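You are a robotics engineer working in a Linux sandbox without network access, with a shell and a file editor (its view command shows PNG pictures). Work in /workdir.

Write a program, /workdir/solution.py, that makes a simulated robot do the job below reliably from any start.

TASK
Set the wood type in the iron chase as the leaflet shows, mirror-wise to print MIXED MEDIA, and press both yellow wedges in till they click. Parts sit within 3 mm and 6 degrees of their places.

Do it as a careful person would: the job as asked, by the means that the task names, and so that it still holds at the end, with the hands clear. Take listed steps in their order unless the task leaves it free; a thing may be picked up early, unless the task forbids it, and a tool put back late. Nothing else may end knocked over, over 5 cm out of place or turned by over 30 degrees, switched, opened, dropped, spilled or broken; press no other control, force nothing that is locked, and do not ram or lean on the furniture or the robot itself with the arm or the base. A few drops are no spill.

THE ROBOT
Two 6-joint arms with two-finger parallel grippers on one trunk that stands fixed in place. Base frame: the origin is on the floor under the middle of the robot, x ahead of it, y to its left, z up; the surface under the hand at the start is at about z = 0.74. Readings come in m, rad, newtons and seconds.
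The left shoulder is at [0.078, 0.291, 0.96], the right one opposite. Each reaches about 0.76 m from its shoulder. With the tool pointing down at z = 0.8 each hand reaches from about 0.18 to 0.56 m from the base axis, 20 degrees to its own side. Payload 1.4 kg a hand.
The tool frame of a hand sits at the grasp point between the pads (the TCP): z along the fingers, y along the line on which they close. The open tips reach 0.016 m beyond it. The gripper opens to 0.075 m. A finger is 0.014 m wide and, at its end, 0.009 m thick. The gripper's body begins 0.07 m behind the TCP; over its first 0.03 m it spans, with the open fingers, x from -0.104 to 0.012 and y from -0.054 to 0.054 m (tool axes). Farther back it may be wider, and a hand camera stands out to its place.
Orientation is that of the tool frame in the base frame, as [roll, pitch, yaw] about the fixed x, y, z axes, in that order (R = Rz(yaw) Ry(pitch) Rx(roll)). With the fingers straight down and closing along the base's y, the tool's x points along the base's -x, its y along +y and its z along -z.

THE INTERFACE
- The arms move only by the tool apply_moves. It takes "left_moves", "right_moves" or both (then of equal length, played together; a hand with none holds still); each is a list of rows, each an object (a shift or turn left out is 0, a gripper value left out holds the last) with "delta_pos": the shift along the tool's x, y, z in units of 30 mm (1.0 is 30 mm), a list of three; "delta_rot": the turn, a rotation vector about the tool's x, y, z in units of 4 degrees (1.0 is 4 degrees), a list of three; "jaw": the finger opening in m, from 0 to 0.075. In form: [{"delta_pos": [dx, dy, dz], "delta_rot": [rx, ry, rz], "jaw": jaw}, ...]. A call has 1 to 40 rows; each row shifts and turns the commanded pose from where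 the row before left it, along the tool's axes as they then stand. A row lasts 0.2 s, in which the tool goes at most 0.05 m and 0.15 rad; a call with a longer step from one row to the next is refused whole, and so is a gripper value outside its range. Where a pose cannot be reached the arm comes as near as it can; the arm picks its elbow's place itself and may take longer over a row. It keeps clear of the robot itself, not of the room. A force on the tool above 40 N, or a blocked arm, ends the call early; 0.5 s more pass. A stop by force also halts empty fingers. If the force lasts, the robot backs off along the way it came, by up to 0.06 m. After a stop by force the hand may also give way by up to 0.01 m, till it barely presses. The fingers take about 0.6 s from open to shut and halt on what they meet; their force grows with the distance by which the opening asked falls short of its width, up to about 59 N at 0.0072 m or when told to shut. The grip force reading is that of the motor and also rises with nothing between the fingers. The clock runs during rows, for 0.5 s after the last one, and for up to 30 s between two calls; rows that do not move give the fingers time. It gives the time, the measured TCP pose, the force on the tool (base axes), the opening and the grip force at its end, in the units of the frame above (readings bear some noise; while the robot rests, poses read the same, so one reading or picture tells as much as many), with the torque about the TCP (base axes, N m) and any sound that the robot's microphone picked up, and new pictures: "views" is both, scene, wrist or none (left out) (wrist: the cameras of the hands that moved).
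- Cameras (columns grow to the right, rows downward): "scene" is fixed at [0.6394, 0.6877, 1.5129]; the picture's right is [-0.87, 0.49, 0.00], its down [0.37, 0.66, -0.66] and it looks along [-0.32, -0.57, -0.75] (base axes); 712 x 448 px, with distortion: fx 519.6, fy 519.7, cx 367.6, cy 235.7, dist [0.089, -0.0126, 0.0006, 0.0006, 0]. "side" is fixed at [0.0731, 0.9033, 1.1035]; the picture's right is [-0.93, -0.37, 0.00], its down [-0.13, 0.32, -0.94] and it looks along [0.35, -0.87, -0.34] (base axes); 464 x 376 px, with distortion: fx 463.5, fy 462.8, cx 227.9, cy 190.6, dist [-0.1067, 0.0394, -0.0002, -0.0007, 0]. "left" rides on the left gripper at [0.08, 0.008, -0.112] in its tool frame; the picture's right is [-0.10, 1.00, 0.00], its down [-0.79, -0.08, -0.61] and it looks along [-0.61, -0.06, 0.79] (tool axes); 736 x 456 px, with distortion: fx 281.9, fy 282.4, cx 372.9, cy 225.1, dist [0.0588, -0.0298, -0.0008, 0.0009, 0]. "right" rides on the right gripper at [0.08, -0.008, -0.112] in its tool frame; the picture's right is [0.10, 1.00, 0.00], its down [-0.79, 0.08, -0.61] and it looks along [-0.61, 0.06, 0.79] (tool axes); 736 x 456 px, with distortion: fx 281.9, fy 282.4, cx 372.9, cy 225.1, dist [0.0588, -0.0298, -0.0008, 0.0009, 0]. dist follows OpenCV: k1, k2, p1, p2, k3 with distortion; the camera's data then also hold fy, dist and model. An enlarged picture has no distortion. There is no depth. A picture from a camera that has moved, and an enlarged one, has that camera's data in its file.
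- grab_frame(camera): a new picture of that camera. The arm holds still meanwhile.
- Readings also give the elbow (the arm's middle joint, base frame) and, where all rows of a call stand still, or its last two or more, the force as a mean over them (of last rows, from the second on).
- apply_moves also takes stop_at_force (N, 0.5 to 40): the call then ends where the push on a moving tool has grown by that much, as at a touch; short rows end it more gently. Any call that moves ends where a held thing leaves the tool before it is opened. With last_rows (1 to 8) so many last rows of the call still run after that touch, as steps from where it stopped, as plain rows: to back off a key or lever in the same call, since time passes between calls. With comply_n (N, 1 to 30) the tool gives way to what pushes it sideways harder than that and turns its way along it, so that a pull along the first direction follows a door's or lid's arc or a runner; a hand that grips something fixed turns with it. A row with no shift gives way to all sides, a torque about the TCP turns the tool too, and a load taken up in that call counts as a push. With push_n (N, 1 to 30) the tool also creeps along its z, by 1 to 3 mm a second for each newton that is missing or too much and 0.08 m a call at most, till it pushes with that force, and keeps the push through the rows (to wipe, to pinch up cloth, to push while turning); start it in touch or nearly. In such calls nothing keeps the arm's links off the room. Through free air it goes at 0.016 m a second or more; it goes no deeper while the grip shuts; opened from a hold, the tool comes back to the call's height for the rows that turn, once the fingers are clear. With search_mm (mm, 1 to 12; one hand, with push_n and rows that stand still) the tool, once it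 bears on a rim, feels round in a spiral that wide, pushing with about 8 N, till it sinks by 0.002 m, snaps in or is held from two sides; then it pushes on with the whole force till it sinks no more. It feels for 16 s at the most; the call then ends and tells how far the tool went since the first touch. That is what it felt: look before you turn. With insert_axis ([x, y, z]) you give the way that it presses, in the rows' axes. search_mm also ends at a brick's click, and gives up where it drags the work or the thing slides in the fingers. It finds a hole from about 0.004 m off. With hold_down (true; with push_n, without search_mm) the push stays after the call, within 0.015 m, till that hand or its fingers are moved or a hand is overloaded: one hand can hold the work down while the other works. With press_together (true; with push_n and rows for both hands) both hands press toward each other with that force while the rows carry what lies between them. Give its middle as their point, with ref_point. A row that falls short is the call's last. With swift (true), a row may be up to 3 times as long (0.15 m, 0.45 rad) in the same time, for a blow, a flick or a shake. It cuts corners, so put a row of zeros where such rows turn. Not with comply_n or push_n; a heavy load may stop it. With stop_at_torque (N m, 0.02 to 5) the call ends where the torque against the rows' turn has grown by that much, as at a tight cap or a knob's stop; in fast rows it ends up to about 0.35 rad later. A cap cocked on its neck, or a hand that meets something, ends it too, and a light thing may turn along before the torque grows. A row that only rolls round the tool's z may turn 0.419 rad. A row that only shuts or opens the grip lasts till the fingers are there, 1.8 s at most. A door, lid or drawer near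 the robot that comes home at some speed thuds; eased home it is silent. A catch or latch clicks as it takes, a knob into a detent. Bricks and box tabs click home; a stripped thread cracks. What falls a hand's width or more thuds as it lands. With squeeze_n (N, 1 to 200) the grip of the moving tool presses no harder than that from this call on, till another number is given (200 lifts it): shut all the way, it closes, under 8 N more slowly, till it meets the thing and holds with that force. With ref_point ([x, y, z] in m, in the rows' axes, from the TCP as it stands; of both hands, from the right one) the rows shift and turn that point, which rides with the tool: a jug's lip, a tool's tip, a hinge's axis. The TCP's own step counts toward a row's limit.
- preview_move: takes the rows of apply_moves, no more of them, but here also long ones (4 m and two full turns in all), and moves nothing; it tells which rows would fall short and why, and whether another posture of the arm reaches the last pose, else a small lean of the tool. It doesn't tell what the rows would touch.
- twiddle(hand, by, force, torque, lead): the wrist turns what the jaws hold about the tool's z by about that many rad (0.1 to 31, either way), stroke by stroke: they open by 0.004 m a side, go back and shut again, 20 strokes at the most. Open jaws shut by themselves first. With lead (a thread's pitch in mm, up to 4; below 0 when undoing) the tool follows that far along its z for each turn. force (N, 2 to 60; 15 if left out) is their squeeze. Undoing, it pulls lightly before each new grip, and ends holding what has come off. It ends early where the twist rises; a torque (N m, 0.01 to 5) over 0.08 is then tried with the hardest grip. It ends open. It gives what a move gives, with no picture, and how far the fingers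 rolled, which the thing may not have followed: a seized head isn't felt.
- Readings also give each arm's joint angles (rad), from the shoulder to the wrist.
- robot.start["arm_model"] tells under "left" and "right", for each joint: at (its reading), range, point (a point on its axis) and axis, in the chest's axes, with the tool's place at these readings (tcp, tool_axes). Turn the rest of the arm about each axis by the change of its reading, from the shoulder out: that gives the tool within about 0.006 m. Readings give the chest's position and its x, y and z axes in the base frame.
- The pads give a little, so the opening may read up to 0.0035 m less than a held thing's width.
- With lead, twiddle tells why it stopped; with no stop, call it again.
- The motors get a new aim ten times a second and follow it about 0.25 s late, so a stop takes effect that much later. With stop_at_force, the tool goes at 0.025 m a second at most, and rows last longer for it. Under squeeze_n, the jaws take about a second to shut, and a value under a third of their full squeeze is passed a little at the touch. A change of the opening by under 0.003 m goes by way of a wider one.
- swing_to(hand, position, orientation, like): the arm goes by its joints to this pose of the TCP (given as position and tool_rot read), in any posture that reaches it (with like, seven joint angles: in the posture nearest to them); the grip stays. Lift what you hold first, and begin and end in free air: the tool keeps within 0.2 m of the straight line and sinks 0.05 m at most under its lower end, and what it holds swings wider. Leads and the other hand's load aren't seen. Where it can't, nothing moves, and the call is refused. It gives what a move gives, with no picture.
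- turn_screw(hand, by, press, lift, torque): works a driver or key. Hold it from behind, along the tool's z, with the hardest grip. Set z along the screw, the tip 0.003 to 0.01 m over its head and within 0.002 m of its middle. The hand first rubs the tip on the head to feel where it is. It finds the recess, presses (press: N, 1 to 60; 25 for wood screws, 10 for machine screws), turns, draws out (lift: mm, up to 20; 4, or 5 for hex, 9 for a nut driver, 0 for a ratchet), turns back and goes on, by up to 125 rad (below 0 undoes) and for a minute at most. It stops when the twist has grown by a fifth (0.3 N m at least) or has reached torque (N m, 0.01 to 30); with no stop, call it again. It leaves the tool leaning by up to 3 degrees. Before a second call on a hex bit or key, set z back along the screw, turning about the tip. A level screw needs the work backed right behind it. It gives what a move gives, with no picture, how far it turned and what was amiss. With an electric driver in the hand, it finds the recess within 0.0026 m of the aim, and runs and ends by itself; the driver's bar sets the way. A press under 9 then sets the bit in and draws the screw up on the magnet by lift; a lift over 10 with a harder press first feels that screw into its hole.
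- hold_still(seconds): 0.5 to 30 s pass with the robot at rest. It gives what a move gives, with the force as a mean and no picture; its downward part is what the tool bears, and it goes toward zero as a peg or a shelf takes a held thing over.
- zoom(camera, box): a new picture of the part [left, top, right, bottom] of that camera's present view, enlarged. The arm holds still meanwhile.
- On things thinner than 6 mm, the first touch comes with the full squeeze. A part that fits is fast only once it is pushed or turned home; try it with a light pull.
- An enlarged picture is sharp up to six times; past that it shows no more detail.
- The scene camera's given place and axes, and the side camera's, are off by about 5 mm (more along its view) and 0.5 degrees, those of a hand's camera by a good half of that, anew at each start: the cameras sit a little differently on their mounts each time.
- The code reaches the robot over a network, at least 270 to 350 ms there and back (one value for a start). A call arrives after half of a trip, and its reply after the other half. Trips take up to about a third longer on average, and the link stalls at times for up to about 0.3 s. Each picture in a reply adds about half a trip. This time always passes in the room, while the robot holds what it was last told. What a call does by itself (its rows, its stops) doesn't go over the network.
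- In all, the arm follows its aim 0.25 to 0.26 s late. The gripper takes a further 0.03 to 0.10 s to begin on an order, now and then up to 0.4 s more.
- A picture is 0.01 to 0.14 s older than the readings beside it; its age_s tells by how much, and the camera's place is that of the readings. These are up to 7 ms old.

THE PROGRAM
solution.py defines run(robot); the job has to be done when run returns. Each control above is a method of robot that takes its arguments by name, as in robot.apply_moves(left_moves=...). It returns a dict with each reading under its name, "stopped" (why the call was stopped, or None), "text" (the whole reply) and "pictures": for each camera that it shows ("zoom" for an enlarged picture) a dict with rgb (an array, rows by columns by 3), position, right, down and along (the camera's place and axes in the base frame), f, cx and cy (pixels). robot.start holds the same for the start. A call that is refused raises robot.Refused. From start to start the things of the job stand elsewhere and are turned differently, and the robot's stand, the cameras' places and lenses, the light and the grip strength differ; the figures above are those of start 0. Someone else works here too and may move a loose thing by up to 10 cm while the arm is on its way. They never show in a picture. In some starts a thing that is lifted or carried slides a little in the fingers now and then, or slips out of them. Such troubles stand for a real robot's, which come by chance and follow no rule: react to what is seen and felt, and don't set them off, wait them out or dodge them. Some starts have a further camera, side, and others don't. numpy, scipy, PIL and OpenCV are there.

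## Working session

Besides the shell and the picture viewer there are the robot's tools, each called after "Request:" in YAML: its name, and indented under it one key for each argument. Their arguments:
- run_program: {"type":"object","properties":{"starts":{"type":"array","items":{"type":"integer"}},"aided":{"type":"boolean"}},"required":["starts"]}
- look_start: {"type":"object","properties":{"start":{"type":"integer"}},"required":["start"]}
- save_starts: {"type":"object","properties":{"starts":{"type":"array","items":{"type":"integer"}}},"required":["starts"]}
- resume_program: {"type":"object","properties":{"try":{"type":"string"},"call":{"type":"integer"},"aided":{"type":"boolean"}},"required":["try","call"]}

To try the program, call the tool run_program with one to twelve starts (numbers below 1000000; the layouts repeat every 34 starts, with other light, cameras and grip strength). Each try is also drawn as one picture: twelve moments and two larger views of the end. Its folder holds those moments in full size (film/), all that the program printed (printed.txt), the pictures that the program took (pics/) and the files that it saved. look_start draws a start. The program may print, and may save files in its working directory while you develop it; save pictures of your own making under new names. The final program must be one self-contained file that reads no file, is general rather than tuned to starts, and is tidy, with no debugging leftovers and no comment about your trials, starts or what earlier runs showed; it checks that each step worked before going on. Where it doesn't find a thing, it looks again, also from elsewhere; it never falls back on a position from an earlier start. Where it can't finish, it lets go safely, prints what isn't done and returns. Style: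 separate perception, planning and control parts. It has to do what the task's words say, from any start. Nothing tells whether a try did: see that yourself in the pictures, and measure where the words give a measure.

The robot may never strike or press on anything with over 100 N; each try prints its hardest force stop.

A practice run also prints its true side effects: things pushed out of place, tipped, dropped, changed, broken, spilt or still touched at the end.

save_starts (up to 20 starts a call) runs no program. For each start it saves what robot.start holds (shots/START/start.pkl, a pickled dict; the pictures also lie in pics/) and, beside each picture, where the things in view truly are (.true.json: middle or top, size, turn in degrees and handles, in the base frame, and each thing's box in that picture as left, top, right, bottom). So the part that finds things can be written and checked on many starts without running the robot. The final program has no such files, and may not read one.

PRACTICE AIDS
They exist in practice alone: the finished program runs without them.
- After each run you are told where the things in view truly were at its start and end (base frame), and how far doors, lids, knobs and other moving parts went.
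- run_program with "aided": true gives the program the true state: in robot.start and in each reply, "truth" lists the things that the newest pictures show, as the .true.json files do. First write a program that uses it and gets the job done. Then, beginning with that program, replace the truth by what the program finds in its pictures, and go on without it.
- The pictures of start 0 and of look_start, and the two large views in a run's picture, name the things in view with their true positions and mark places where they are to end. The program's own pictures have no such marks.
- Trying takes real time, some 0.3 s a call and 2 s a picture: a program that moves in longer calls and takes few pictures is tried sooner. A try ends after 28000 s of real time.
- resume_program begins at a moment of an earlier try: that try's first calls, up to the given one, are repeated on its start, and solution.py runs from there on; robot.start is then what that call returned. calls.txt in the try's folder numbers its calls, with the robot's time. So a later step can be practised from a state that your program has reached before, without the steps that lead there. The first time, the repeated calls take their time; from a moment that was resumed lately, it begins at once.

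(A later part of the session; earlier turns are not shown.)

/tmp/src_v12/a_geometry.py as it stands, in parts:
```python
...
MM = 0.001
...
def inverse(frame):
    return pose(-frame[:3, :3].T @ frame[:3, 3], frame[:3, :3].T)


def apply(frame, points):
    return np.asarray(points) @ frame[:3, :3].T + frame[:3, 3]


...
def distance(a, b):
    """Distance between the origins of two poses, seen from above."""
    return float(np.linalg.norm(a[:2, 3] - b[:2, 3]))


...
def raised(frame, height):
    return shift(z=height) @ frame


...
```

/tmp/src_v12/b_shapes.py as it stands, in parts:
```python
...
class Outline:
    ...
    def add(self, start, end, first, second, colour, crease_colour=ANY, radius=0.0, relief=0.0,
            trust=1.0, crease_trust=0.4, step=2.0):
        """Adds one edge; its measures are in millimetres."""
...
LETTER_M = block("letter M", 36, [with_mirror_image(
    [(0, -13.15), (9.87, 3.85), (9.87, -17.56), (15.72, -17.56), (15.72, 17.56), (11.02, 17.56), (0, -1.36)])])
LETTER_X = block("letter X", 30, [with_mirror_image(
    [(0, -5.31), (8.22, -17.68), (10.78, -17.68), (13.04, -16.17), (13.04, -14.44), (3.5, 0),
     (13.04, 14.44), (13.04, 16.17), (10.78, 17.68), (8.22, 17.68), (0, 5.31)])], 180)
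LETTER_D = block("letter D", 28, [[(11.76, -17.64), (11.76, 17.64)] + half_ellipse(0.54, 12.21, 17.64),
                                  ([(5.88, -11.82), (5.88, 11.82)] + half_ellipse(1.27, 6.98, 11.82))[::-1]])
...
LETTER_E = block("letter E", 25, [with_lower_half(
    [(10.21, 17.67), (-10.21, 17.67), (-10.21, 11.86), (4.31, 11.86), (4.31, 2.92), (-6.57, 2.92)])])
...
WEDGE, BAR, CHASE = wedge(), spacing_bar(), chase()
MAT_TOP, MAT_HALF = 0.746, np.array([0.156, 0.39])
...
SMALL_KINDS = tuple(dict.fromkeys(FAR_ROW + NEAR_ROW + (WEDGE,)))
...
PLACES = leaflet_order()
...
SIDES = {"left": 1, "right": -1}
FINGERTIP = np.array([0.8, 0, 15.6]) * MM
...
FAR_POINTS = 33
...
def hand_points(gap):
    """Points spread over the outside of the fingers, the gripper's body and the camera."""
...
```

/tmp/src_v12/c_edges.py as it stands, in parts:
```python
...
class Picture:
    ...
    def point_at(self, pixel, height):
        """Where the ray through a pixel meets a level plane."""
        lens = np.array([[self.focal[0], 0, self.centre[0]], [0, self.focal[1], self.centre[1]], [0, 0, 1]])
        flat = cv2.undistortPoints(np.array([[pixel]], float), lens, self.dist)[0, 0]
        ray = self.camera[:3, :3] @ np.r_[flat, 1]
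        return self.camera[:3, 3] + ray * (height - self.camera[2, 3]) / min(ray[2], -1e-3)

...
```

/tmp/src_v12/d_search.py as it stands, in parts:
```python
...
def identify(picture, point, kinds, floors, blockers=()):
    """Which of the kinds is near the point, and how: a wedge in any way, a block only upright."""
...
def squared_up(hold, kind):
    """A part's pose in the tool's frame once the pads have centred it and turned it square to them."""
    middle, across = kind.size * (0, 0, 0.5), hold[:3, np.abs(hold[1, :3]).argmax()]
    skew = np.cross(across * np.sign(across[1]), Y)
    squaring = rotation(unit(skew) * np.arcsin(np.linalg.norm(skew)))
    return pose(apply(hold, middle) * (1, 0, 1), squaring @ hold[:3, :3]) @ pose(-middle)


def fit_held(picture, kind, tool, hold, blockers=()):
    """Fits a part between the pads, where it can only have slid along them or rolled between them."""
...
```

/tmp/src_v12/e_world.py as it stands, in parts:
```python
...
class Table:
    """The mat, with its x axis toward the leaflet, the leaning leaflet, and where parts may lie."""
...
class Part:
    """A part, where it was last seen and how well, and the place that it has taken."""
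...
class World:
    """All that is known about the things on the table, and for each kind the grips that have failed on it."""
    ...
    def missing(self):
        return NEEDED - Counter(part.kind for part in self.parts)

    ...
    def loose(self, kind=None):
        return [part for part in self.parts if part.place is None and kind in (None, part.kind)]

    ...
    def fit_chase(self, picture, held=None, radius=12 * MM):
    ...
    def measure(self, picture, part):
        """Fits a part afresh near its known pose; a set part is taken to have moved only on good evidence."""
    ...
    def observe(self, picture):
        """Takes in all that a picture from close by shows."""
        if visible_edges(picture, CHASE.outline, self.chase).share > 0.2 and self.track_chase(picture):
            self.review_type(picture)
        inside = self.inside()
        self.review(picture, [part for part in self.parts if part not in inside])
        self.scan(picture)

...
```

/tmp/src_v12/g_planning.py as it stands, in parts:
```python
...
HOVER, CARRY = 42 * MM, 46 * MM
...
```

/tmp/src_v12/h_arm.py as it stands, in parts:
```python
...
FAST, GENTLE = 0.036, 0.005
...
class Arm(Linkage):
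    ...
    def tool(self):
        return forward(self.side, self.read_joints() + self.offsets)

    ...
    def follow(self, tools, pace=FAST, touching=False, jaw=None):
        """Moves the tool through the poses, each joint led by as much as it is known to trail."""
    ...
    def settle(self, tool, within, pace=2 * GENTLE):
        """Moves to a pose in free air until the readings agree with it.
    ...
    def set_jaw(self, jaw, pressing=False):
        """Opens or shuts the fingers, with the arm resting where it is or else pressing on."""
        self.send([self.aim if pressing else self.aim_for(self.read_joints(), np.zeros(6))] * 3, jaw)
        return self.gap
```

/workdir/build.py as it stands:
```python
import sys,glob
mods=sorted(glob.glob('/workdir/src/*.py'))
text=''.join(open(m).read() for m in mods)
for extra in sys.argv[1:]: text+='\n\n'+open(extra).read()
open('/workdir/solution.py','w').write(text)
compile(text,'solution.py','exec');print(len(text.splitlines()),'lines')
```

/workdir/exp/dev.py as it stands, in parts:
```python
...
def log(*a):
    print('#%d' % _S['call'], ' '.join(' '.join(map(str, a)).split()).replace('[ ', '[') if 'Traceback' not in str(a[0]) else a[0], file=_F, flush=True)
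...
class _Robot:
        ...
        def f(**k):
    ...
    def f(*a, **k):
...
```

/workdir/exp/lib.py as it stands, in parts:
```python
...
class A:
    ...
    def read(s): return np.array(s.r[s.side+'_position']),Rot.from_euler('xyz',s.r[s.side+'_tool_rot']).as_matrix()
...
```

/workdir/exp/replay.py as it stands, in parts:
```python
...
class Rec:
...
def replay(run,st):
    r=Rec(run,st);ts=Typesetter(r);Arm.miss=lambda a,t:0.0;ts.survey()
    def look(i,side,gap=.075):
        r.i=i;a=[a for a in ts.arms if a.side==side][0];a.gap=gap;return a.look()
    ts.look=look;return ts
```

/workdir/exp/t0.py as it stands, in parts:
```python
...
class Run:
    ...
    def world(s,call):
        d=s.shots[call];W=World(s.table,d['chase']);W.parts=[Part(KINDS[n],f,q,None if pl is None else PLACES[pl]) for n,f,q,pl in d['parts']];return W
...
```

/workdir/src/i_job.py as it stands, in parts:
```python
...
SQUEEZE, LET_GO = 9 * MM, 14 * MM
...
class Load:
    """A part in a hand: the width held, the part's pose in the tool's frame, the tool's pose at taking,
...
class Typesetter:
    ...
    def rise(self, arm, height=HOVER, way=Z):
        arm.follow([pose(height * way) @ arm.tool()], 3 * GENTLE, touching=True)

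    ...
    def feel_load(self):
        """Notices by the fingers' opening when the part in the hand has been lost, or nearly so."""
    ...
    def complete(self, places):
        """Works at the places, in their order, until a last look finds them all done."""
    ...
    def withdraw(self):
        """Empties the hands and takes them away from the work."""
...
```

```bash
cd /workdir; export OMP_NUM_THREADS=1 OPENBLAS_NUM_THREADS=1; sed -n 724,765p runs/052_start2810/log.txt | cut -c1-210; cat > /tmp/v19.py <<'E'
exec(open('/workdir/exp/replay.py').read())
ts=replay('050_start2810',2810);W=ts.world;arm=ts.arms[0]
for i,side in ((14,'left'),(15,'left'),(16,'left')): 
    for s in SIDES:
        p=ts.look(i,s);f=W.fit_chase(p)
        if f.score>.7: W.observe(p);break
p=ts.look(17,'left',.056);k,f=identify(p,p.point_at((390,255),MAT_TOP+.02),[LETTER_M],[MAT_TOP]);print(f.score,f.frame[:3,3]*1e3)
M=min(W.loose(LETTER_M),key=lambda q:distance(q.frame,f.frame));M.frame=f.frame
p=ts.look(18,'left',.056);M.frame=W.measure(p,M).frame;origin=raised(arm.tool(),-.016)
hold=squared_up(inverse(origin)@M.frame,LETTER_M)
p=ts.look(19,'left',.039);f=fit_held(p,LETTER_M,arm.tool(),hold);hold=inverse(arm.tool())@f.frame;print(f.score,apply(inverse(hold),FINGERTIP)*1e3)
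D=dict(arms=[(a.offsets,a.mount,a.told_mount) for a in ts.arms],chase=W.chase,table=W.table.__dict__,parts=[(q.kind.name,q.frame,q.quality) for q in W.parts],held=W.parts.index(M),hold=hold,origin=origin)
print(len(W.parts),W.missing())
import base64,zlib
open('/workdir/exp/hang.py','w').write('''
import base64, zlib
_D = pickle.loads(zlib.decompress(base64.b64decode(%r)))
def _work(s):
    for a, (o, m, t) in zip(s.arms, _D['arms']): a.offsets, a.mount, a.told_mount = o, m, t
    table = Table.__new__(Table); table.__dict__.update(_D['table']); s.world = World(table, _D['chase'])
    K = {k.name: k for k in SMALL_KINDS + (BAR,)}
    s.world.parts = [Part(K[n], f, q) for n, f, q in _D['parts']]
    s.load = Load(s.arms[0], s.world.parts[_D['held']], .04, _D['hold'], _D['origin'])
    try: s.feel_load()
    except Setback as e: print('Setback:', e)
    s.complete(PLACES[:1]); s.withdraw()
Typesetter.work = _work
''' % base64.b64encode(zlib.compress(pickle.dumps(D))))
E
python3 /tmp/v19.py; python3 build.py exp/dev.py exp/hang.py
```

```text
#315 measure -> SET letter A score 0.95 share 0.94 change [-0.2 0.4 -1. 0.3 0. 0.2]
#315 advance ==== 13 yellow wedge cpu 64
#315 plan_move -> yellow wedge left cost 7.9 pitch +37 tool(x[0.8 -0.2 -0.6] y[-0. -0.9 0.3]) open 54 (283.6 -280.5 743.7 | -0.8 0.9 y46.0) to (506.5 42.0 746.0 | 0.0 -0.0 y79.5)
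#315 take yellow wedge
#316 . move l 25 gap 53.6 F [-1.3, 3.2, 0.3]
#317 measure -> yellow wedge score 0.82 share 0.66 change [-17.7 0.8 4. 0.8 3. -2.2]
#317 measure -> yellow wedge score 0.92 share 1.00 change [5.9 -4.1 9.6 -0.2 0. 1.6]
#317 identify -> yellow wedge 0.92 1.00 (290.7 -278.9 753.2 | -1.0 1.0 y47.8)
#317 measure -> yellow wedge score 0.92 share 1.00 change [5.9 -4.1 9.6 -0.2 0. 1.6]
#318 . move l 2 gap 53.6 F [2.3, -2.9, 0.9]
#319 . move l 2 gap 53.6 F [1.6, -2.6, -0.7]
#319 settle -> [-0.9 0.3 -0.6 0.2 0.1 -0. ]
#320 measure -> yellow wedge score 0.89 share 1.00 change [2.1 -0.9 0.6 0.3 -0.1 -0.5]
#321 . move l 4 gap 53.6 F [-5.8, 9.0, 1.4]
#322 . move l 2 gap 53.6 F [-1.1, 3.2, -0.6]
#322 settle -> [-1. -1.3 -0.3 -0. -0. -0.1]
#323 . move l 5 gap 53.6 F [-1.9, 4.1, 4.1]
#324 . move l 3 gap 41.0 F [-0.1, 1.0, 2.4]
#325 . move l 3 gap 54.0 F [-1.1, -1.0, 0.7]
#326 . move l 4 gap 54.0 F [2.5, -5.3, -1.2]
#326 look_at [292.7 -277.7]
#327 . move l 25 gap 54.0 F [2.8, 0.5, 0.9]
#328 . move r 7 gap 74.7 F [0.9, -0.4, 0.3]
#329 measure -> yellow wedge score 0.91 share 0.71 change [16.5 4.9 -2.5 -0.8 -3. 2.6]
#329 measure -> yellow wedge score 0.92 share 1.00 change [-1.1 2.3 -8.9 0.4 -0.3 0.1]
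#329 !! Setback the fingers have missed the yellow wedge
#329 advance ==== 13 yellow wedge cpu 73
#329 forget -> yellow wedge inchase(322.5 -101.9 -2.4 | -0.3 0.2 y137.6) TRUE(320.0 -96.0 -0.5 | tilt 0 y138)
#329 search
#329 look_at [283.6 -280.2]
#330 . move r 2 gap 74.7 F [2.2, 0.4, 1.0]
#331 measure -> yellow wedge score 0.94 share 1.00 change [-1.4 -1. 1.4 -0. 0.1 -0.2]
#331 look_at [344. -356.6]
#332 . move r 5 gap 74.7 F [-3.1, 0.7, 0.1]
#333 measure -> yellow wedge score 0.90 share 1.00 change [-5.5 0.8 1. 0.6 0.1 0.1]
#333 look_at [534. -358.3]
#334 . move r 11 gap 74.7 F [-7.7, 0.4, -0.8]
#335 look_at [535.8 -158.3]
#336 . move r 7 gap 74.7 F [-6.9, -2.1, -1.6]
#337 look_at [345.8 -156.6]
#338 . move r 11 gap 74.7 F [0.9, 0.1, -0.1]
#339 fit_chase -> score 0.95 share 0.31
0.7428392616778137 [515.4 273.3 746.1]
0.8408216810287994 [-1.8 -0.  13.9]
15 Counter()
2534 lines
```

Request:
resume_program:
  try: "050_start2810"
  call: 41
  aided: true

```text
start 2810: the program ran to its end; ended at 158 s after 34 calls; force stops 0; side effects: none; picture: runs/054_start2810/film.png
truly, at the start (base frame, m): iron chase middle [0.382, 0.05, 0.754], turned -90.0 degrees; letter m block middle [0.502, 0.273, 0.758], turned -118.0 degrees; letter i block middle [0.415, -0.11, 0.758], turned 175.0 degrees; letter x block middle [0.458, 0.374, 0.758], turned 166.0 degrees; letter e block middle [0.254, -0.035, 0.752], turned -170.0 degrees; letter d block middle [0.345, 0.377, 0.758], turned -57.0 degrees; red diamond block middle [0.525, -0.261, 0.758], turned 73.0 degrees; blue star block middle [0.496, -0.066, 0.758], turned -155.0 degrees; letter m block middle [0.564, 0.338, 0.758], turned -84.0 degrees; letter e block middle [0.416, -0.283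, 0.758], turned 74.0 degrees; letter d block middle [0.277, 0.146, 0.757], turned 155.0 degrees; letter i block middle [0.541, 0.05, 0.758], turned 53.0 degrees; letter a block middle [0.44, 0.247, 0.758], turned 92.0 degrees; spacing bar middle [0.566, -0.092, 0.752], turned -96.0 degrees; yellow wedge middle [0.558, 0.184, 0.756], turned 36.0 degrees; yellow wedge middle [0.287, -0.269, 0.756], turned 47.0 degrees
truly, at the end (base frame, m): iron chase middle [0.382, 0.05, 0.754], turned -90.0 degrees; letter m block middle [0.412, -0.026, 0.763], turned -90.0 degrees; letter i block middle [0.415, -0.11, 0.758], turned 175.0 degrees; letter x block middle [0.458, 0.374, 0.758], turned 166.0 degrees; letter e block middle [0.254, -0.035, 0.752], turned -170.0 degrees; letter d block middle [0.345, 0.377, 0.758], turned -57.0 degrees; red diamond block middle [0.525, -0.261, 0.758], turned 73.0 degrees; blue star block middle [0.496, -0.066, 0.758], turned -155.0 degrees; letter m block middle [0.564, 0.338, 0.758], turned -84.0 degrees; letter e block middle [0.416, -0.283, 0.758], turned 74.0 degrees; letter d block middle [0.277, 0.146, 0.757], turned 155.0 degrees; letter i block middle [0.541, 0.05, 0.758], turned 53.0 degrees; letter a block middle [0.44, 0.247, 0.758], turned 92.0 degrees; spacing bar middle [0.566, -0.092, 0.752], turned -96.0 degrees; yellow wedge middle [0.558, 0.184, 0.756], turned 36.0 degrees; yellow wedge middle [0.287, -0.269, 0.756], turned 47.0 degrees
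```

```bash
cd /workdir; d=$(ls -d runs/053*); head -60 $d/log.txt | cut -c1-190
```

```text
ls: cannot access 'runs/053*': No such file or directory
head: cannot open '/log.txt' for reading: No such file or directory
```

```bash
cd /workdir; d=runs/054_start2810; head -70 $d/log.txt | cut -c1-190
```

```text
#2 unload
#3 fit_held -> score 0.91 share 0.88 change [0.9 -0. 0.1 0.1 -0.1 0.3]
#3 put_down
#4 . move l 5 gap 38.7 F [1.0, -0.2, 0.2]
#5 fit_held -> score 0.91 share 0.88 change [0. -0. -0.1 0. 0. -0. ]
#6 . move l 6 gap 38.7 F [2.3, -4.8, -0.1]
#7 . move l 7 gap 38.7 F [2.8, -5.3, 4.6]
#7 let_go
#8 . move l 3 gap 53.5 F [-2.9, 3.5, 0.8]
#9 . move l 5 gap 53.5 F [-0.9, 1.3, -1.5]
#10 fit_chase -> score 0.81 share 0.18
#10 track_chase True [1.3 0.1 0.2 0. -0. -0. ]
#10 measure -> letter M score 0.86 share 1.00 change [-2.2 -0.6 3.8 0.1 -0.5 -0. ]
#10 advance ==== 0 letter M cpu 1
#10 plan_move -> letter M right cost 0.0 pitch +0 tool(x[1. -0. 0.] y[-0. -1. 0.]) open 56 (327.6 -91.5 749.8 | 0.1 -0.5 y-100.4) DIRECT
#10 take letter M
#11 . move l 18 gap 53.5 F [4.2, 0.7, 2.1]
#12 . move r 15 gap 55.9 F [-1.6, -2.9, -0.2]
#13 fit_chase -> score 0.96 share 0.28
#13 track_chase True [-3.5 -3.8 -1.5 -0. 0.3 -0.4]
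#13 measure -> letter I score 0.93 share 1.00 change [-0.5 4.5 -2.4 0.6 1.3 -0.1]
#13 measure -> letter E score 0.89 share 0.71 change [-0.2 -6.4 -1. -1.3 0.1 -0.2]
#13 measure -> letter M score 0.92 share 1.00 change [-3.4 -0.6 -4.3 -0.1 0.3 -0.2]
#13 identify -> letter M 0.92 1.00 (327.7 -88.1 745.5 | 0.0 -0.2 y-100.7)
#13 measure -> letter M score 0.92 share 1.00 change [-3.4 -0.6 -4.3 -0.1 0.3 -0.2]
#14 . move r 5 gap 55.9 F [-0.1, 0.2, 1.6]
#14 settle -> [-2. 0.1 1.6 0.2 0.7 0.1]
#15 measure -> letter M score 0.86 share 1.00 change [1. 0.1 -0.2 0.1 -0. -0.3]
#16 . move r 5 gap 55.9 F [-1.5, -1.5, 1.6]
#17 . move r 2 gap 55.9 F [-1.6, -1.3, 0.1]
#17 settle -> [-0.9 0.2 -0.2 0. 0. -0.1]
#18 . move r 3 gap 38.8 F [0.1, 0.9, 0.7]
#19 . move r 5 gap 38.8 F [-0.5, 0.0, -1.2]
#20 fit_held -> score 0.91 share 0.91 change [-0.3 -0.2 0.3 0.2 -0. -0. ]
#20 set_in (76.4 30.1 5.0 | 0.0 -0.0 y0.0)
#21 . move r 11 gap 38.8 F [-4.6, -3.9, -0.4]
#21 line_up
#22 fit_held -> score 0.91 share 0.91 change [0. 0. 0. 0. -0. 0.]
#22 fit_chase -> score 0.93 share 0.53
#22 track_chase True [4.8 -0.1 -0.2 0.2 -0. -0.2] letter M inchase(62.8 22.6 45.2 | -0.2 0.3 y0.5) TRUE(62.0 22.0 44.5 | tilt 1 y1)
#23 . move r 4 gap 38.8 F [2.9, 3.7, -0.1]
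#23 settle -> [-0.1 1.1 1.2 -0. -0.1 0.3]
#24 . move r 23 gap 38.8 F [-3.6, 0.9, 3.6]
#25 fit_held -> score 0.83 share 0.84 change [0.1 0. 0.1 0. -0.1 -0.1]
#25 fit_chase -> score 0.93 share 0.36
#25 track_chase True [0. 1. -0.8 0. -0.1 -0. ] letter M inchase(76.2 29.8 6.4 | -0.4 1.5 y0.1) TRUE(76.0 30.0 5.5 | tilt 2 y0)
#25 let_go
#26 . move r 3 gap 53.6 F [-1.7, -0.5, -0.1]
#27 . move r 4 gap 53.6 F [-3.8, -2.9, -1.3]
#28 fit_chase -> score 0.95 share 0.47
#28 track_chase True [-1.2 -1.9 1.2 -0. 0.2 0.2]
#28 measure -> SET letter M score 0.89 share 0.93 change [0.1 -0.1 -1. 0.2 -1.9 -0.3]
#28 inspect -> letter M inchase(76.2 29.6 5.5 | -0.2 -0.4 y-0.1) TRUE(76.0 30.0 5.5 | tilt 0 y0) place [76.4 30.1]
#28 proofread
#28 look_at [391.3 0.5]
#29 . move r 16 gap 53.6 F [3.6, -0.2, 1.6]
#30 . move l 14 gap 74.9 F [-4.8, 3.4, -0.6]
#31 fit_chase -> score 0.90 share 0.90
#31 track_chase True [-0. 0.6 0.6 -0.9 -0.3 0.3]
#31 measure -> SET letter M score 0.91 share 1.00 change [0.1 0.8 -0.9 0.8 -0.4 -0.1]
#31 measure -> letter I score 0.86 share 1.00 change [1.6 -4.8 -0. -0.6 0.1 0.2]
#31 measure -> blue star score 0.85 share 0.90 change [-6.5 1.2 1.1 -1.1 0.1 -0.8]
#31 look_at [392.6 90.5]
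#32 . move l 7 gap 74.9 F [4.3, -3.3, -0.6]
#33 fit_chase -> score 0.92 share 0.89
#33 track_chase True [-1.5 2.5 -0.8 0.2 -0. 0.1]
#33 measure -> SET letter M score 0.83 share 1.00 change [0.8 1.1 -1.5 0.5 0.3 0. ]
#33 measure -> letter A score 0.91 share 1.00 change [1.9 0.1 1.8 0.5 -0.2 0.8]
#33 measure -> letter I score 0.90 share 0.77 change [4.1 -3.6 -0.6 -0.5 0.1 0.3]
#33 measure -> blue star score 0.86 share 0.28 change [4.1 1.7 -0.9 1.9 -1. 1. ]
```

Request:
resume_program:
  try: "050_start2810"
  call: 42
  aided: true

```text
start 2810: the program ran to its end; ended at 159 s after 34 calls; force stops 0; side effects: none; picture: runs/055_start2810/film.png
truly, at the start (base frame, m): iron chase middle [0.382, 0.05, 0.754], turned -90.0 degrees; letter m block middle [0.502, 0.273, 0.758], turned -118.0 degrees; letter i block middle [0.415, -0.11, 0.758], turned 175.0 degrees; letter x block middle [0.458, 0.374, 0.758], turned 166.0 degrees; letter e block middle [0.254, -0.035, 0.752], turned -170.0 degrees; letter d block middle [0.345, 0.377, 0.758], turned -57.0 degrees; red diamond block middle [0.525, -0.261, 0.758], turned 73.0 degrees; blue star block middle [0.496, -0.066, 0.758], turned -155.0 degrees; letter m block middle [0.564, 0.338, 0.758], turned -84.0 degrees; letter e block middle [0.416, -0.283, 0.758], turned 74.0 degrees; letter d block middle [0.277, 0.146, 0.757], turned 155.0 degrees; letter i block middle [0.541, 0.05, 0.758], turned 53.0 degrees; letter a block middle [0.44, 0.247, 0.758], turned 92.0 degrees; spacing bar middle [0.566, -0.092, 0.752], turned -96.0 degrees; yellow wedge middle [0.558, 0.184, 0.756], turned 36.0 degrees; yellow wedge middle [0.287, -0.269, 0.756], turned 47.0 degrees
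truly, at the end (base frame, m): iron chase middle [0.382, 0.05, 0.754], turned -90.0 degrees; letter m block middle [0.411, -0.026, 0.763], turned -90.0 degrees; letter i block middle [0.415, -0.11, 0.758], turned 175.0 degrees; letter x block middle [0.458, 0.374, 0.758], turned 166.0 degrees; letter e block middle [0.254, -0.035, 0.752], turned -170.0 degrees; letter d block middle [0.345, 0.377, 0.758], turned -57.0 degrees; red diamond block middle [0.525, -0.261, 0.758], turned 73.0 degrees; blue star block middle [0.496, -0.066, 0.758], turned -155.0 degrees; letter m block middle [0.564, 0.338, 0.758], turned -84.0 degrees; letter e block middle [0.416, -0.283, 0.758], turned 74.0 degrees; letter d block middle [0.277, 0.146, 0.757], turned 155.0 degrees; letter i block middle [0.541, 0.05, 0.758], turned 53.0 degrees; letter a block middle [0.44, 0.247, 0.758], turned 92.0 degrees; spacing bar middle [0.566, -0.092, 0.752], turned -96.0 degrees; yellow wedge middle [0.558, 0.184, 0.756], turned 36.0 degrees; yellow wedge middle [0.287, -0.269, 0.756], turned 47.0 degrees
```

```bash
cd /workdir; d=$(ls -d runs/*_start2810 | tail -1); echo $d; head -16 $d/log.txt | cut -c1-190
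```

```text
runs/055_start2810
#2 unload
#3 fit_held -> score 0.91 share 0.88 change [0.9 -0. 0. 0. -0.1 0.3]
#3 put_down
#4 . move l 5 gap 38.7 F [0.4, 1.3, 1.2]
#5 fit_held -> score 0.91 share 0.88 change [0.1 -0. -0.1 -0. -0. -0.1]
#6 . move l 6 gap 38.7 F [0.2, -0.1, 1.2]
#7 . move l 6 gap 38.7 F [1.1, -2.7, 2.2]
#7 let_go
#8 . move l 3 gap 53.5 F [0.8, -1.1, 0.3]
#9 . move l 4 gap 53.5 F [0.5, 0.5, -1.4]
#10 fit_chase -> score 0.80 share 0.19
#10 track_chase True [3.2 -0.3 0.4 0.1 0. -0.2]
#10 measure -> letter M score 0.85 share 1.00 change [-0.3 -2. 3.6 0.2 -0.5 -0.2]
#10 advance ==== 0 letter M cpu 1
#10 plan_move -> letter M right cost 0.0 pitch +0 tool(x[1. -0. 0.] y[-0. -1. 0.]) open 56 (330.5 -96.1 749.6 | 0.2 -0.5 y-100.7) DIRECT
#10 take letter M
```

```bash
cd /workdir; export OMP_NUM_THREADS=1 OPENBLAS_NUM_THREADS=1; sed -i 's/s.complete(PLACES\[:1\])/s.complete(PLACES[:5])/' exp/hang.py; cat > exp/hang2.py <<'E'

# ---- development only: regrips blocks by their figure, as after a slide ----
_H = dict(done=set())
_o_take3 = Typesetter.take
def _take3(s, plan):
    _o_take3(s, plan)
    load, arm, kind = s.load, plan.arm, plan.part.kind
    if kind in _H['done'] or kind not in (LETTER_M, LETTER_X, LETTER_E, LETTER_D) or load.width < .039: return
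    _H['done'].add(kind)
    arm.settle(raised(load.origin, 8 * MM), 2 * MM); arm.follow([raised(load.origin, -1 * MM)], GENTLE, touching=True)
    depth = kind.size[2] - apply(inverse(load.hold), hand_points(0)[:-FAR_POINTS])[:, 2].min()
    d = depth - 3 * MM
    for _ in range(8):
        arm.set_jaw(load.width + .012); arm.settle(raised(load.origin, d), 1 * MM, GENTLE); gap = arm.set_jaw(load.width - SQUEEZE)
        log('HANG try', kind.name, 'd %.1f gap %.1f' % (d * 1e3, gap * 1e3))
        if .0328 < gap < .0347: break
        d += MM if gap > .0347 else -MM
    s.rise(arm, CARRY); s.feel_load()
Typesetter.take = _take3
E
python3 build.py exp/dev.py exp/hang.py exp/hang2.py
```

```text
2555 lines
```

Request:
resume_program:
  try: "050_start2810"
  call: 42
  aided: true

```text
start 2810: the program ran to its end; ended at 616 s after 316 calls; force stops 0; side effects: none; picture: runs/056_start2810/film.png
truly, at the start (base frame, m): iron chase middle [0.382, 0.05, 0.754], turned -90.0 degrees; letter m block middle [0.502, 0.273, 0.758], turned -118.0 degrees; letter i block middle [0.415, -0.11, 0.758], turned 175.0 degrees; letter x block middle [0.458, 0.374, 0.758], turned 166.0 degrees; letter e block middle [0.254, -0.035, 0.752], turned -170.0 degrees; letter d block middle [0.345, 0.377, 0.758], turned -57.0 degrees; red diamond block middle [0.525, -0.261, 0.758], turned 73.0 degrees; blue star block middle [0.496, -0.066, 0.758], turned -155.0 degrees; letter m block middle [0.564, 0.338, 0.758], turned -84.0 degrees; letter e block middle [0.416, -0.283, 0.758], turned 74.0 degrees; letter d block middle [0.277, 0.146, 0.757], turned 155.0 degrees; letter i block middle [0.541, 0.05, 0.758], turned 53.0 degrees; letter a block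 middle [0.44, 0.247, 0.758], turned 92.0 degrees; spacing bar middle [0.566, -0.092, 0.752], turned -96.0 degrees; yellow wedge middle [0.558, 0.184, 0.756], turned 36.0 degrees; yellow wedge middle [0.287, -0.269, 0.756], turned 47.0 degrees
truly, at the end (base frame, m): iron chase middle [0.382, 0.05, 0.754], turned -90.0 degrees; letter m block middle [0.411, -0.026, 0.763], turned -90.0 degrees; letter i block middle [0.412, 0.001, 0.763], turned -90.0 degrees; letter x block middle [0.411, 0.024, 0.763], turned -90.0 degrees; letter e block middle [0.254, -0.035, 0.752], turned -170.0 degrees; letter d block middle [0.412, 0.078, 0.763], turned -90.0 degrees; red diamond block middle [0.525, -0.261, 0.758], turned 73.0 degrees; blue star block middle [0.496, -0.066, 0.758], turned -155.0 degrees; letter m block middle [0.564, 0.338, 0.758], turned -84.0 degrees; letter e block middle [0.412, 0.052, 0.763], turned -90.0 degrees; letter d block middle [0.277, 0.146, 0.757], turned 155.0 degrees; letter i block middle [0.541, 0.05, 0.758], turned 53.0 degrees; letter a block middle [0.44, 0.247, 0.758], turned 92.0 degrees; spacing bar middle [0.566, -0.092, 0.752], turned -96.0 degrees; yellow wedge middle [0.558, 0.184, 0.756], turned 36.0 degrees; yellow wedge middle [0.287, -0.269, 0.756], turned 47.0 degrees
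Setback: the letter M has slipped from the fingers.
Setback: the letter X has slid to the fingertips.
Setback: the letter E has slipped from the fingers.
Setback: the letter D has slid to the fingertips.
```

```bash
cd /workdir; d=$(ls -d runs/*_start2810 | tail -1); echo $d; grep -A14 "HANG" $d/log.txt | grep "HANG\|!!\|fit_held\|unload\|measure\|gap 3" | cut -c1-150 | head -70
```

```text
runs/056_start2810
#30 HANG try letter M d 4.9 gap 38.7
#36 . move r 3 gap 38.6 F [1.2, 0.8, 0.5]
#36 HANG try letter M d 5.9 gap 38.6
#43 . move r 3 gap 38.7 F [-0.4, -0.4, -0.4]
#43 HANG try letter M d 6.9 gap 38.7
#48 . move r 3 gap 38.8 F [0.1, 1.2, 0.6]
#48 HANG try letter M d 7.9 gap 38.8
#51 . move r 3 gap 34.2 F [-0.2, -0.2, -0.1]
#51 HANG try letter M d 8.9 gap 34.2
#52 . move r 5 gap 30.5 F [0.2, -1.2, -0.1] stopped in row 5 (right hand): the held thing left the tool; the commanded pose is now the measured one st
#54 !! Surprise the letter M has slipped from the fingers
#56 measure -> SET letter M score 0.15 share 0.93 change [4.6 4.9 0.3 0. 0.1 0.5]
#56 measure -> SET letter M score 0.03 share 0.73 change [5.9 6.1 0.1 -0. -0. -0. ]
#56 measure -> letter I score 0.97 share 1.00 change [1. -6.4 0.3 -1.8 -0.7 -1.9]
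#115 HANG try letter X d 4.1 gap 38.5
#120 . move l 3 gap 38.9 F [-2.8, -0.1, 0.6]
#120 HANG try letter X d 5.1 gap 38.9
#123 . move l 3 gap 38.8 F [-3.4, -0.5, -0.2]
#123 HANG try letter X d 6.1 gap 38.8
#130 . move l 3 gap 38.6 F [-1.4, -0.1, 0.1]
#130 HANG try letter X d 7.1 gap 38.6
#135 . move l 3 gap 38.4 F [-3.2, 0.0, 0.4]
#135 HANG try letter X d 8.1 gap 38.4
#139 . move l 3 gap 38.7 F [-1.6, 0.0, -0.4]
#139 HANG try letter X d 9.1 gap 38.7
#144 . move l 3 gap 34.1 F [-1.8, -1.0, -0.2]
#144 HANG try letter X d 10.1 gap 34.1
#145 . move l 5 gap 34.1 F [0.2, -0.1, -1.3]
#145 !! Surprise the letter X has slid to the fingertips
#145 unload
#146 fit_held -> score 0.94 share 0.90 change [1.4 -0.3 -10.2 -0.6 0.2 0.2]
#147 . move l 15 gap 34.1 F [3.5, 0.2, -0.8]
#148 fit_held -> score 0.92 share 0.90 change [-0.1 -0. -0. -0.1 0. 0.1]
#149 . move l 5 gap 34.1 F [0.9, -0.4, 1.7]
#150 . move l 4 gap 34.1 F [-1.6, 0.0, 3.5]
#153 measure -> letter X score 0.91 share 1.00 change [1.3 0.5 -0.5 0.1 -0.5 -0.4]
#190 HANG try letter E d 6.0 gap 38.7
#195 . move r 3 gap 38.9 F [0.9, 0.3, 0.3]
#195 HANG try letter E d 7.0 gap 38.9
#202 . move r 3 gap 38.4 F [-1.3, 0.2, 1.4]
#202 HANG try letter E d 8.0 gap 38.4
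#207 . move r 3 gap 38.3 F [0.2, -0.6, 0.3]
#207 HANG try letter E d 9.0 gap 38.3
#210 . move r 3 gap 34.2 F [0.0, 0.3, -0.2]
#210 HANG try letter E d 10.0 gap 34.2
#211 . move r 5 gap 31.4 F [0.1, -0.5, 0.8] stopped in row 5 (right hand): the held thing left the tool; the commanded pose is now the measured one st
#213 !! Surprise the letter E has slipped from the fingers
#215 measure -> red diamond score 0.96 share 1.00 change [0.1 -1. 1.6 -0.5 0.7 0.4]
#215 measure -> blue star score 0.87 share 1.00 change [-15.2 -3.7 -4.6 -0. 1. -0.3]
#251 HANG try letter D d 6.7 gap 38.7
#257 . move l 3 gap 38.8 F [-0.5, 0.2, -0.1]
#257 HANG try letter D d 7.7 gap 38.8
#262 . move l 3 gap 38.6 F [-0.8, 0.8, 1.3]
#262 HANG try letter D d 8.7 gap 38.6
#269 . move l 3 gap 38.6 F [0.5, 0.6, 0.6]
#269 HANG try letter D d 9.7 gap 38.6
#272 . move l 3 gap 38.7 F [-1.4, -0.1, 0.1]
#272 HANG try letter D d 10.7 gap 38.7
#277 . move l 3 gap 38.8 F [1.0, 0.1, 0.0]
#277 HANG try letter D d 11.7 gap 38.8
#282 . move l 3 gap 34.2 F [-1.0, 0.4, -0.1]
#282 HANG try letter D d 12.7 gap 34.2
#283 . move l 5 gap 34.2 F [0.6, 0.5, -2.5]
#283 !! Surprise the letter D has slid to the fingertips
#283 unload
#284 fit_held -> score 0.87 share 0.81 change [-0.7 0.1 -13.2 0.2 0.1 -0.6]
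#285 . move l 14 gap 34.2 F [-1.6, 0.6, 0.5]
#286 fit_held -> score 0.87 share 0.81 change [0.3 -0. -0.5 0.1 -0.1 0.1]
#287 . move l 5 gap 34.2 F [1.1, 0.3, -0.1]
#288 . move l 5 gap 34.2 F [1.5, 0.2, 2.2]
```

```bash
cd /workdir; export OMP_NUM_THREADS=1 OPENBLAS_NUM_THREADS=1; diff -r /tmp/src_v12 src; python3 build.py; python3 exp/dry.py 13 | tail -2; cp solution.py /tmp/solution_v13.py; grep -c "_S\[\|HANG\|truth\|pickle\|open(" solution.py; awk 'length>120' solution.py | wc -l
```

```text
diff -r /tmp/src_v12/i_job.py src/i_job.py
25c25,26
<     """A part in a hand: the width held, the part's pose in the tool's frame, and the tool's pose at taking."""
---
>     """A part in a hand: the width held, the part's pose in the tool's frame, the tool's pose at taking,
>     and whether the part has slid so far that it hangs by its figure."""
30a32
>     hangs: bool = False
191c193
<         """Notices by the fingers' opening when the part in the hand has been lost."""
---
>         """Notices by the fingers' opening when the part in the hand has been lost, or nearly so."""
193c195,196
<         if load and load.arm.gap < load.width - 5.5 * MM:
---
>         narrowing = load.width - load.arm.gap if load else 0.0
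>         if narrowing > SQUEEZE - 1.5 * MM:
195a199
>             load.arm.set_jaw(load.width + LET_GO)
197a202,204
>         if narrowing > 5.5 * MM and not load.hangs:
>             load.hangs = True
>             raise Surprise(f"the {load.part.kind.name} has slid to the fingertips")
271c278
<         load.part.frame = load.arm.tool() @ load.hold
---
>         self.see_load()
2402 lines
The type is set and both wedges have clicked.
13 rows 2792 calls 283 pics 157 cpu 25
0
0
```

```bash
cd /workdir && cmp solution.py /tmp/solution_v13.py && echo same && wc solution.py && cat exp/check.py
```

```text
same
  2402  14602 117231 solution.py
# measures a pasted "truly, at the end" line, or the last truth of an aided run, against the leaflet
import re,sys,numpy as np
ROWS={30.1:[('letter m',36),('letter i',17),('letter x',30),('letter e',25),('letter d',28),('red diamond',34),('yellow wedge',18.85)],
      -27.9:[('blue star',31),('letter m',36),('letter e',25),('letter d',28),('letter i',17),('letter a',33),('yellow wedge',18.85)]}
def check(T):
    (_,c,a),=[t for t in T if 'chase' in t[0]];R=np.array([[np.cos(np.radians(a)),np.sin(np.radians(a))],[-np.sin(np.radians(a)),np.cos(np.radians(a))]])
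    P=[('spacing bar',1.4,1.1,3)]
    for y,row in ROWS.items():
        e=94.4
        for n,w in row: P.append((n,e-w/2,y,8 if 'wedge' in n else 9));e-=w
    worst=(0,'');wa=0
    for n,x,y,z in P:
        d,b=min((np.linalg.norm(np.r_[R@(p-c)[:2]*1e3-(x,y),(p-c)[2]*1e3-z]),b) for m,p,b in T if n in m)
        per=360 if n in('letter m','letter e','letter d','letter a') else 180
        worst=max(worst,(round(d,1),n));wa=max(wa,abs((b-a+per/2)%per-per/2))
    return worst,wa
if __name__=='__main__':
    for l in sys.stdin:
        T=[(n.strip(),np.array(eval(p)),float(a)) for n,p,a in re.findall(r'([a-z ]+) middle (\[[^\]]*\]), turned (-?[\d.]+)',l)]
        if T: print(l[:8],check(T))
```

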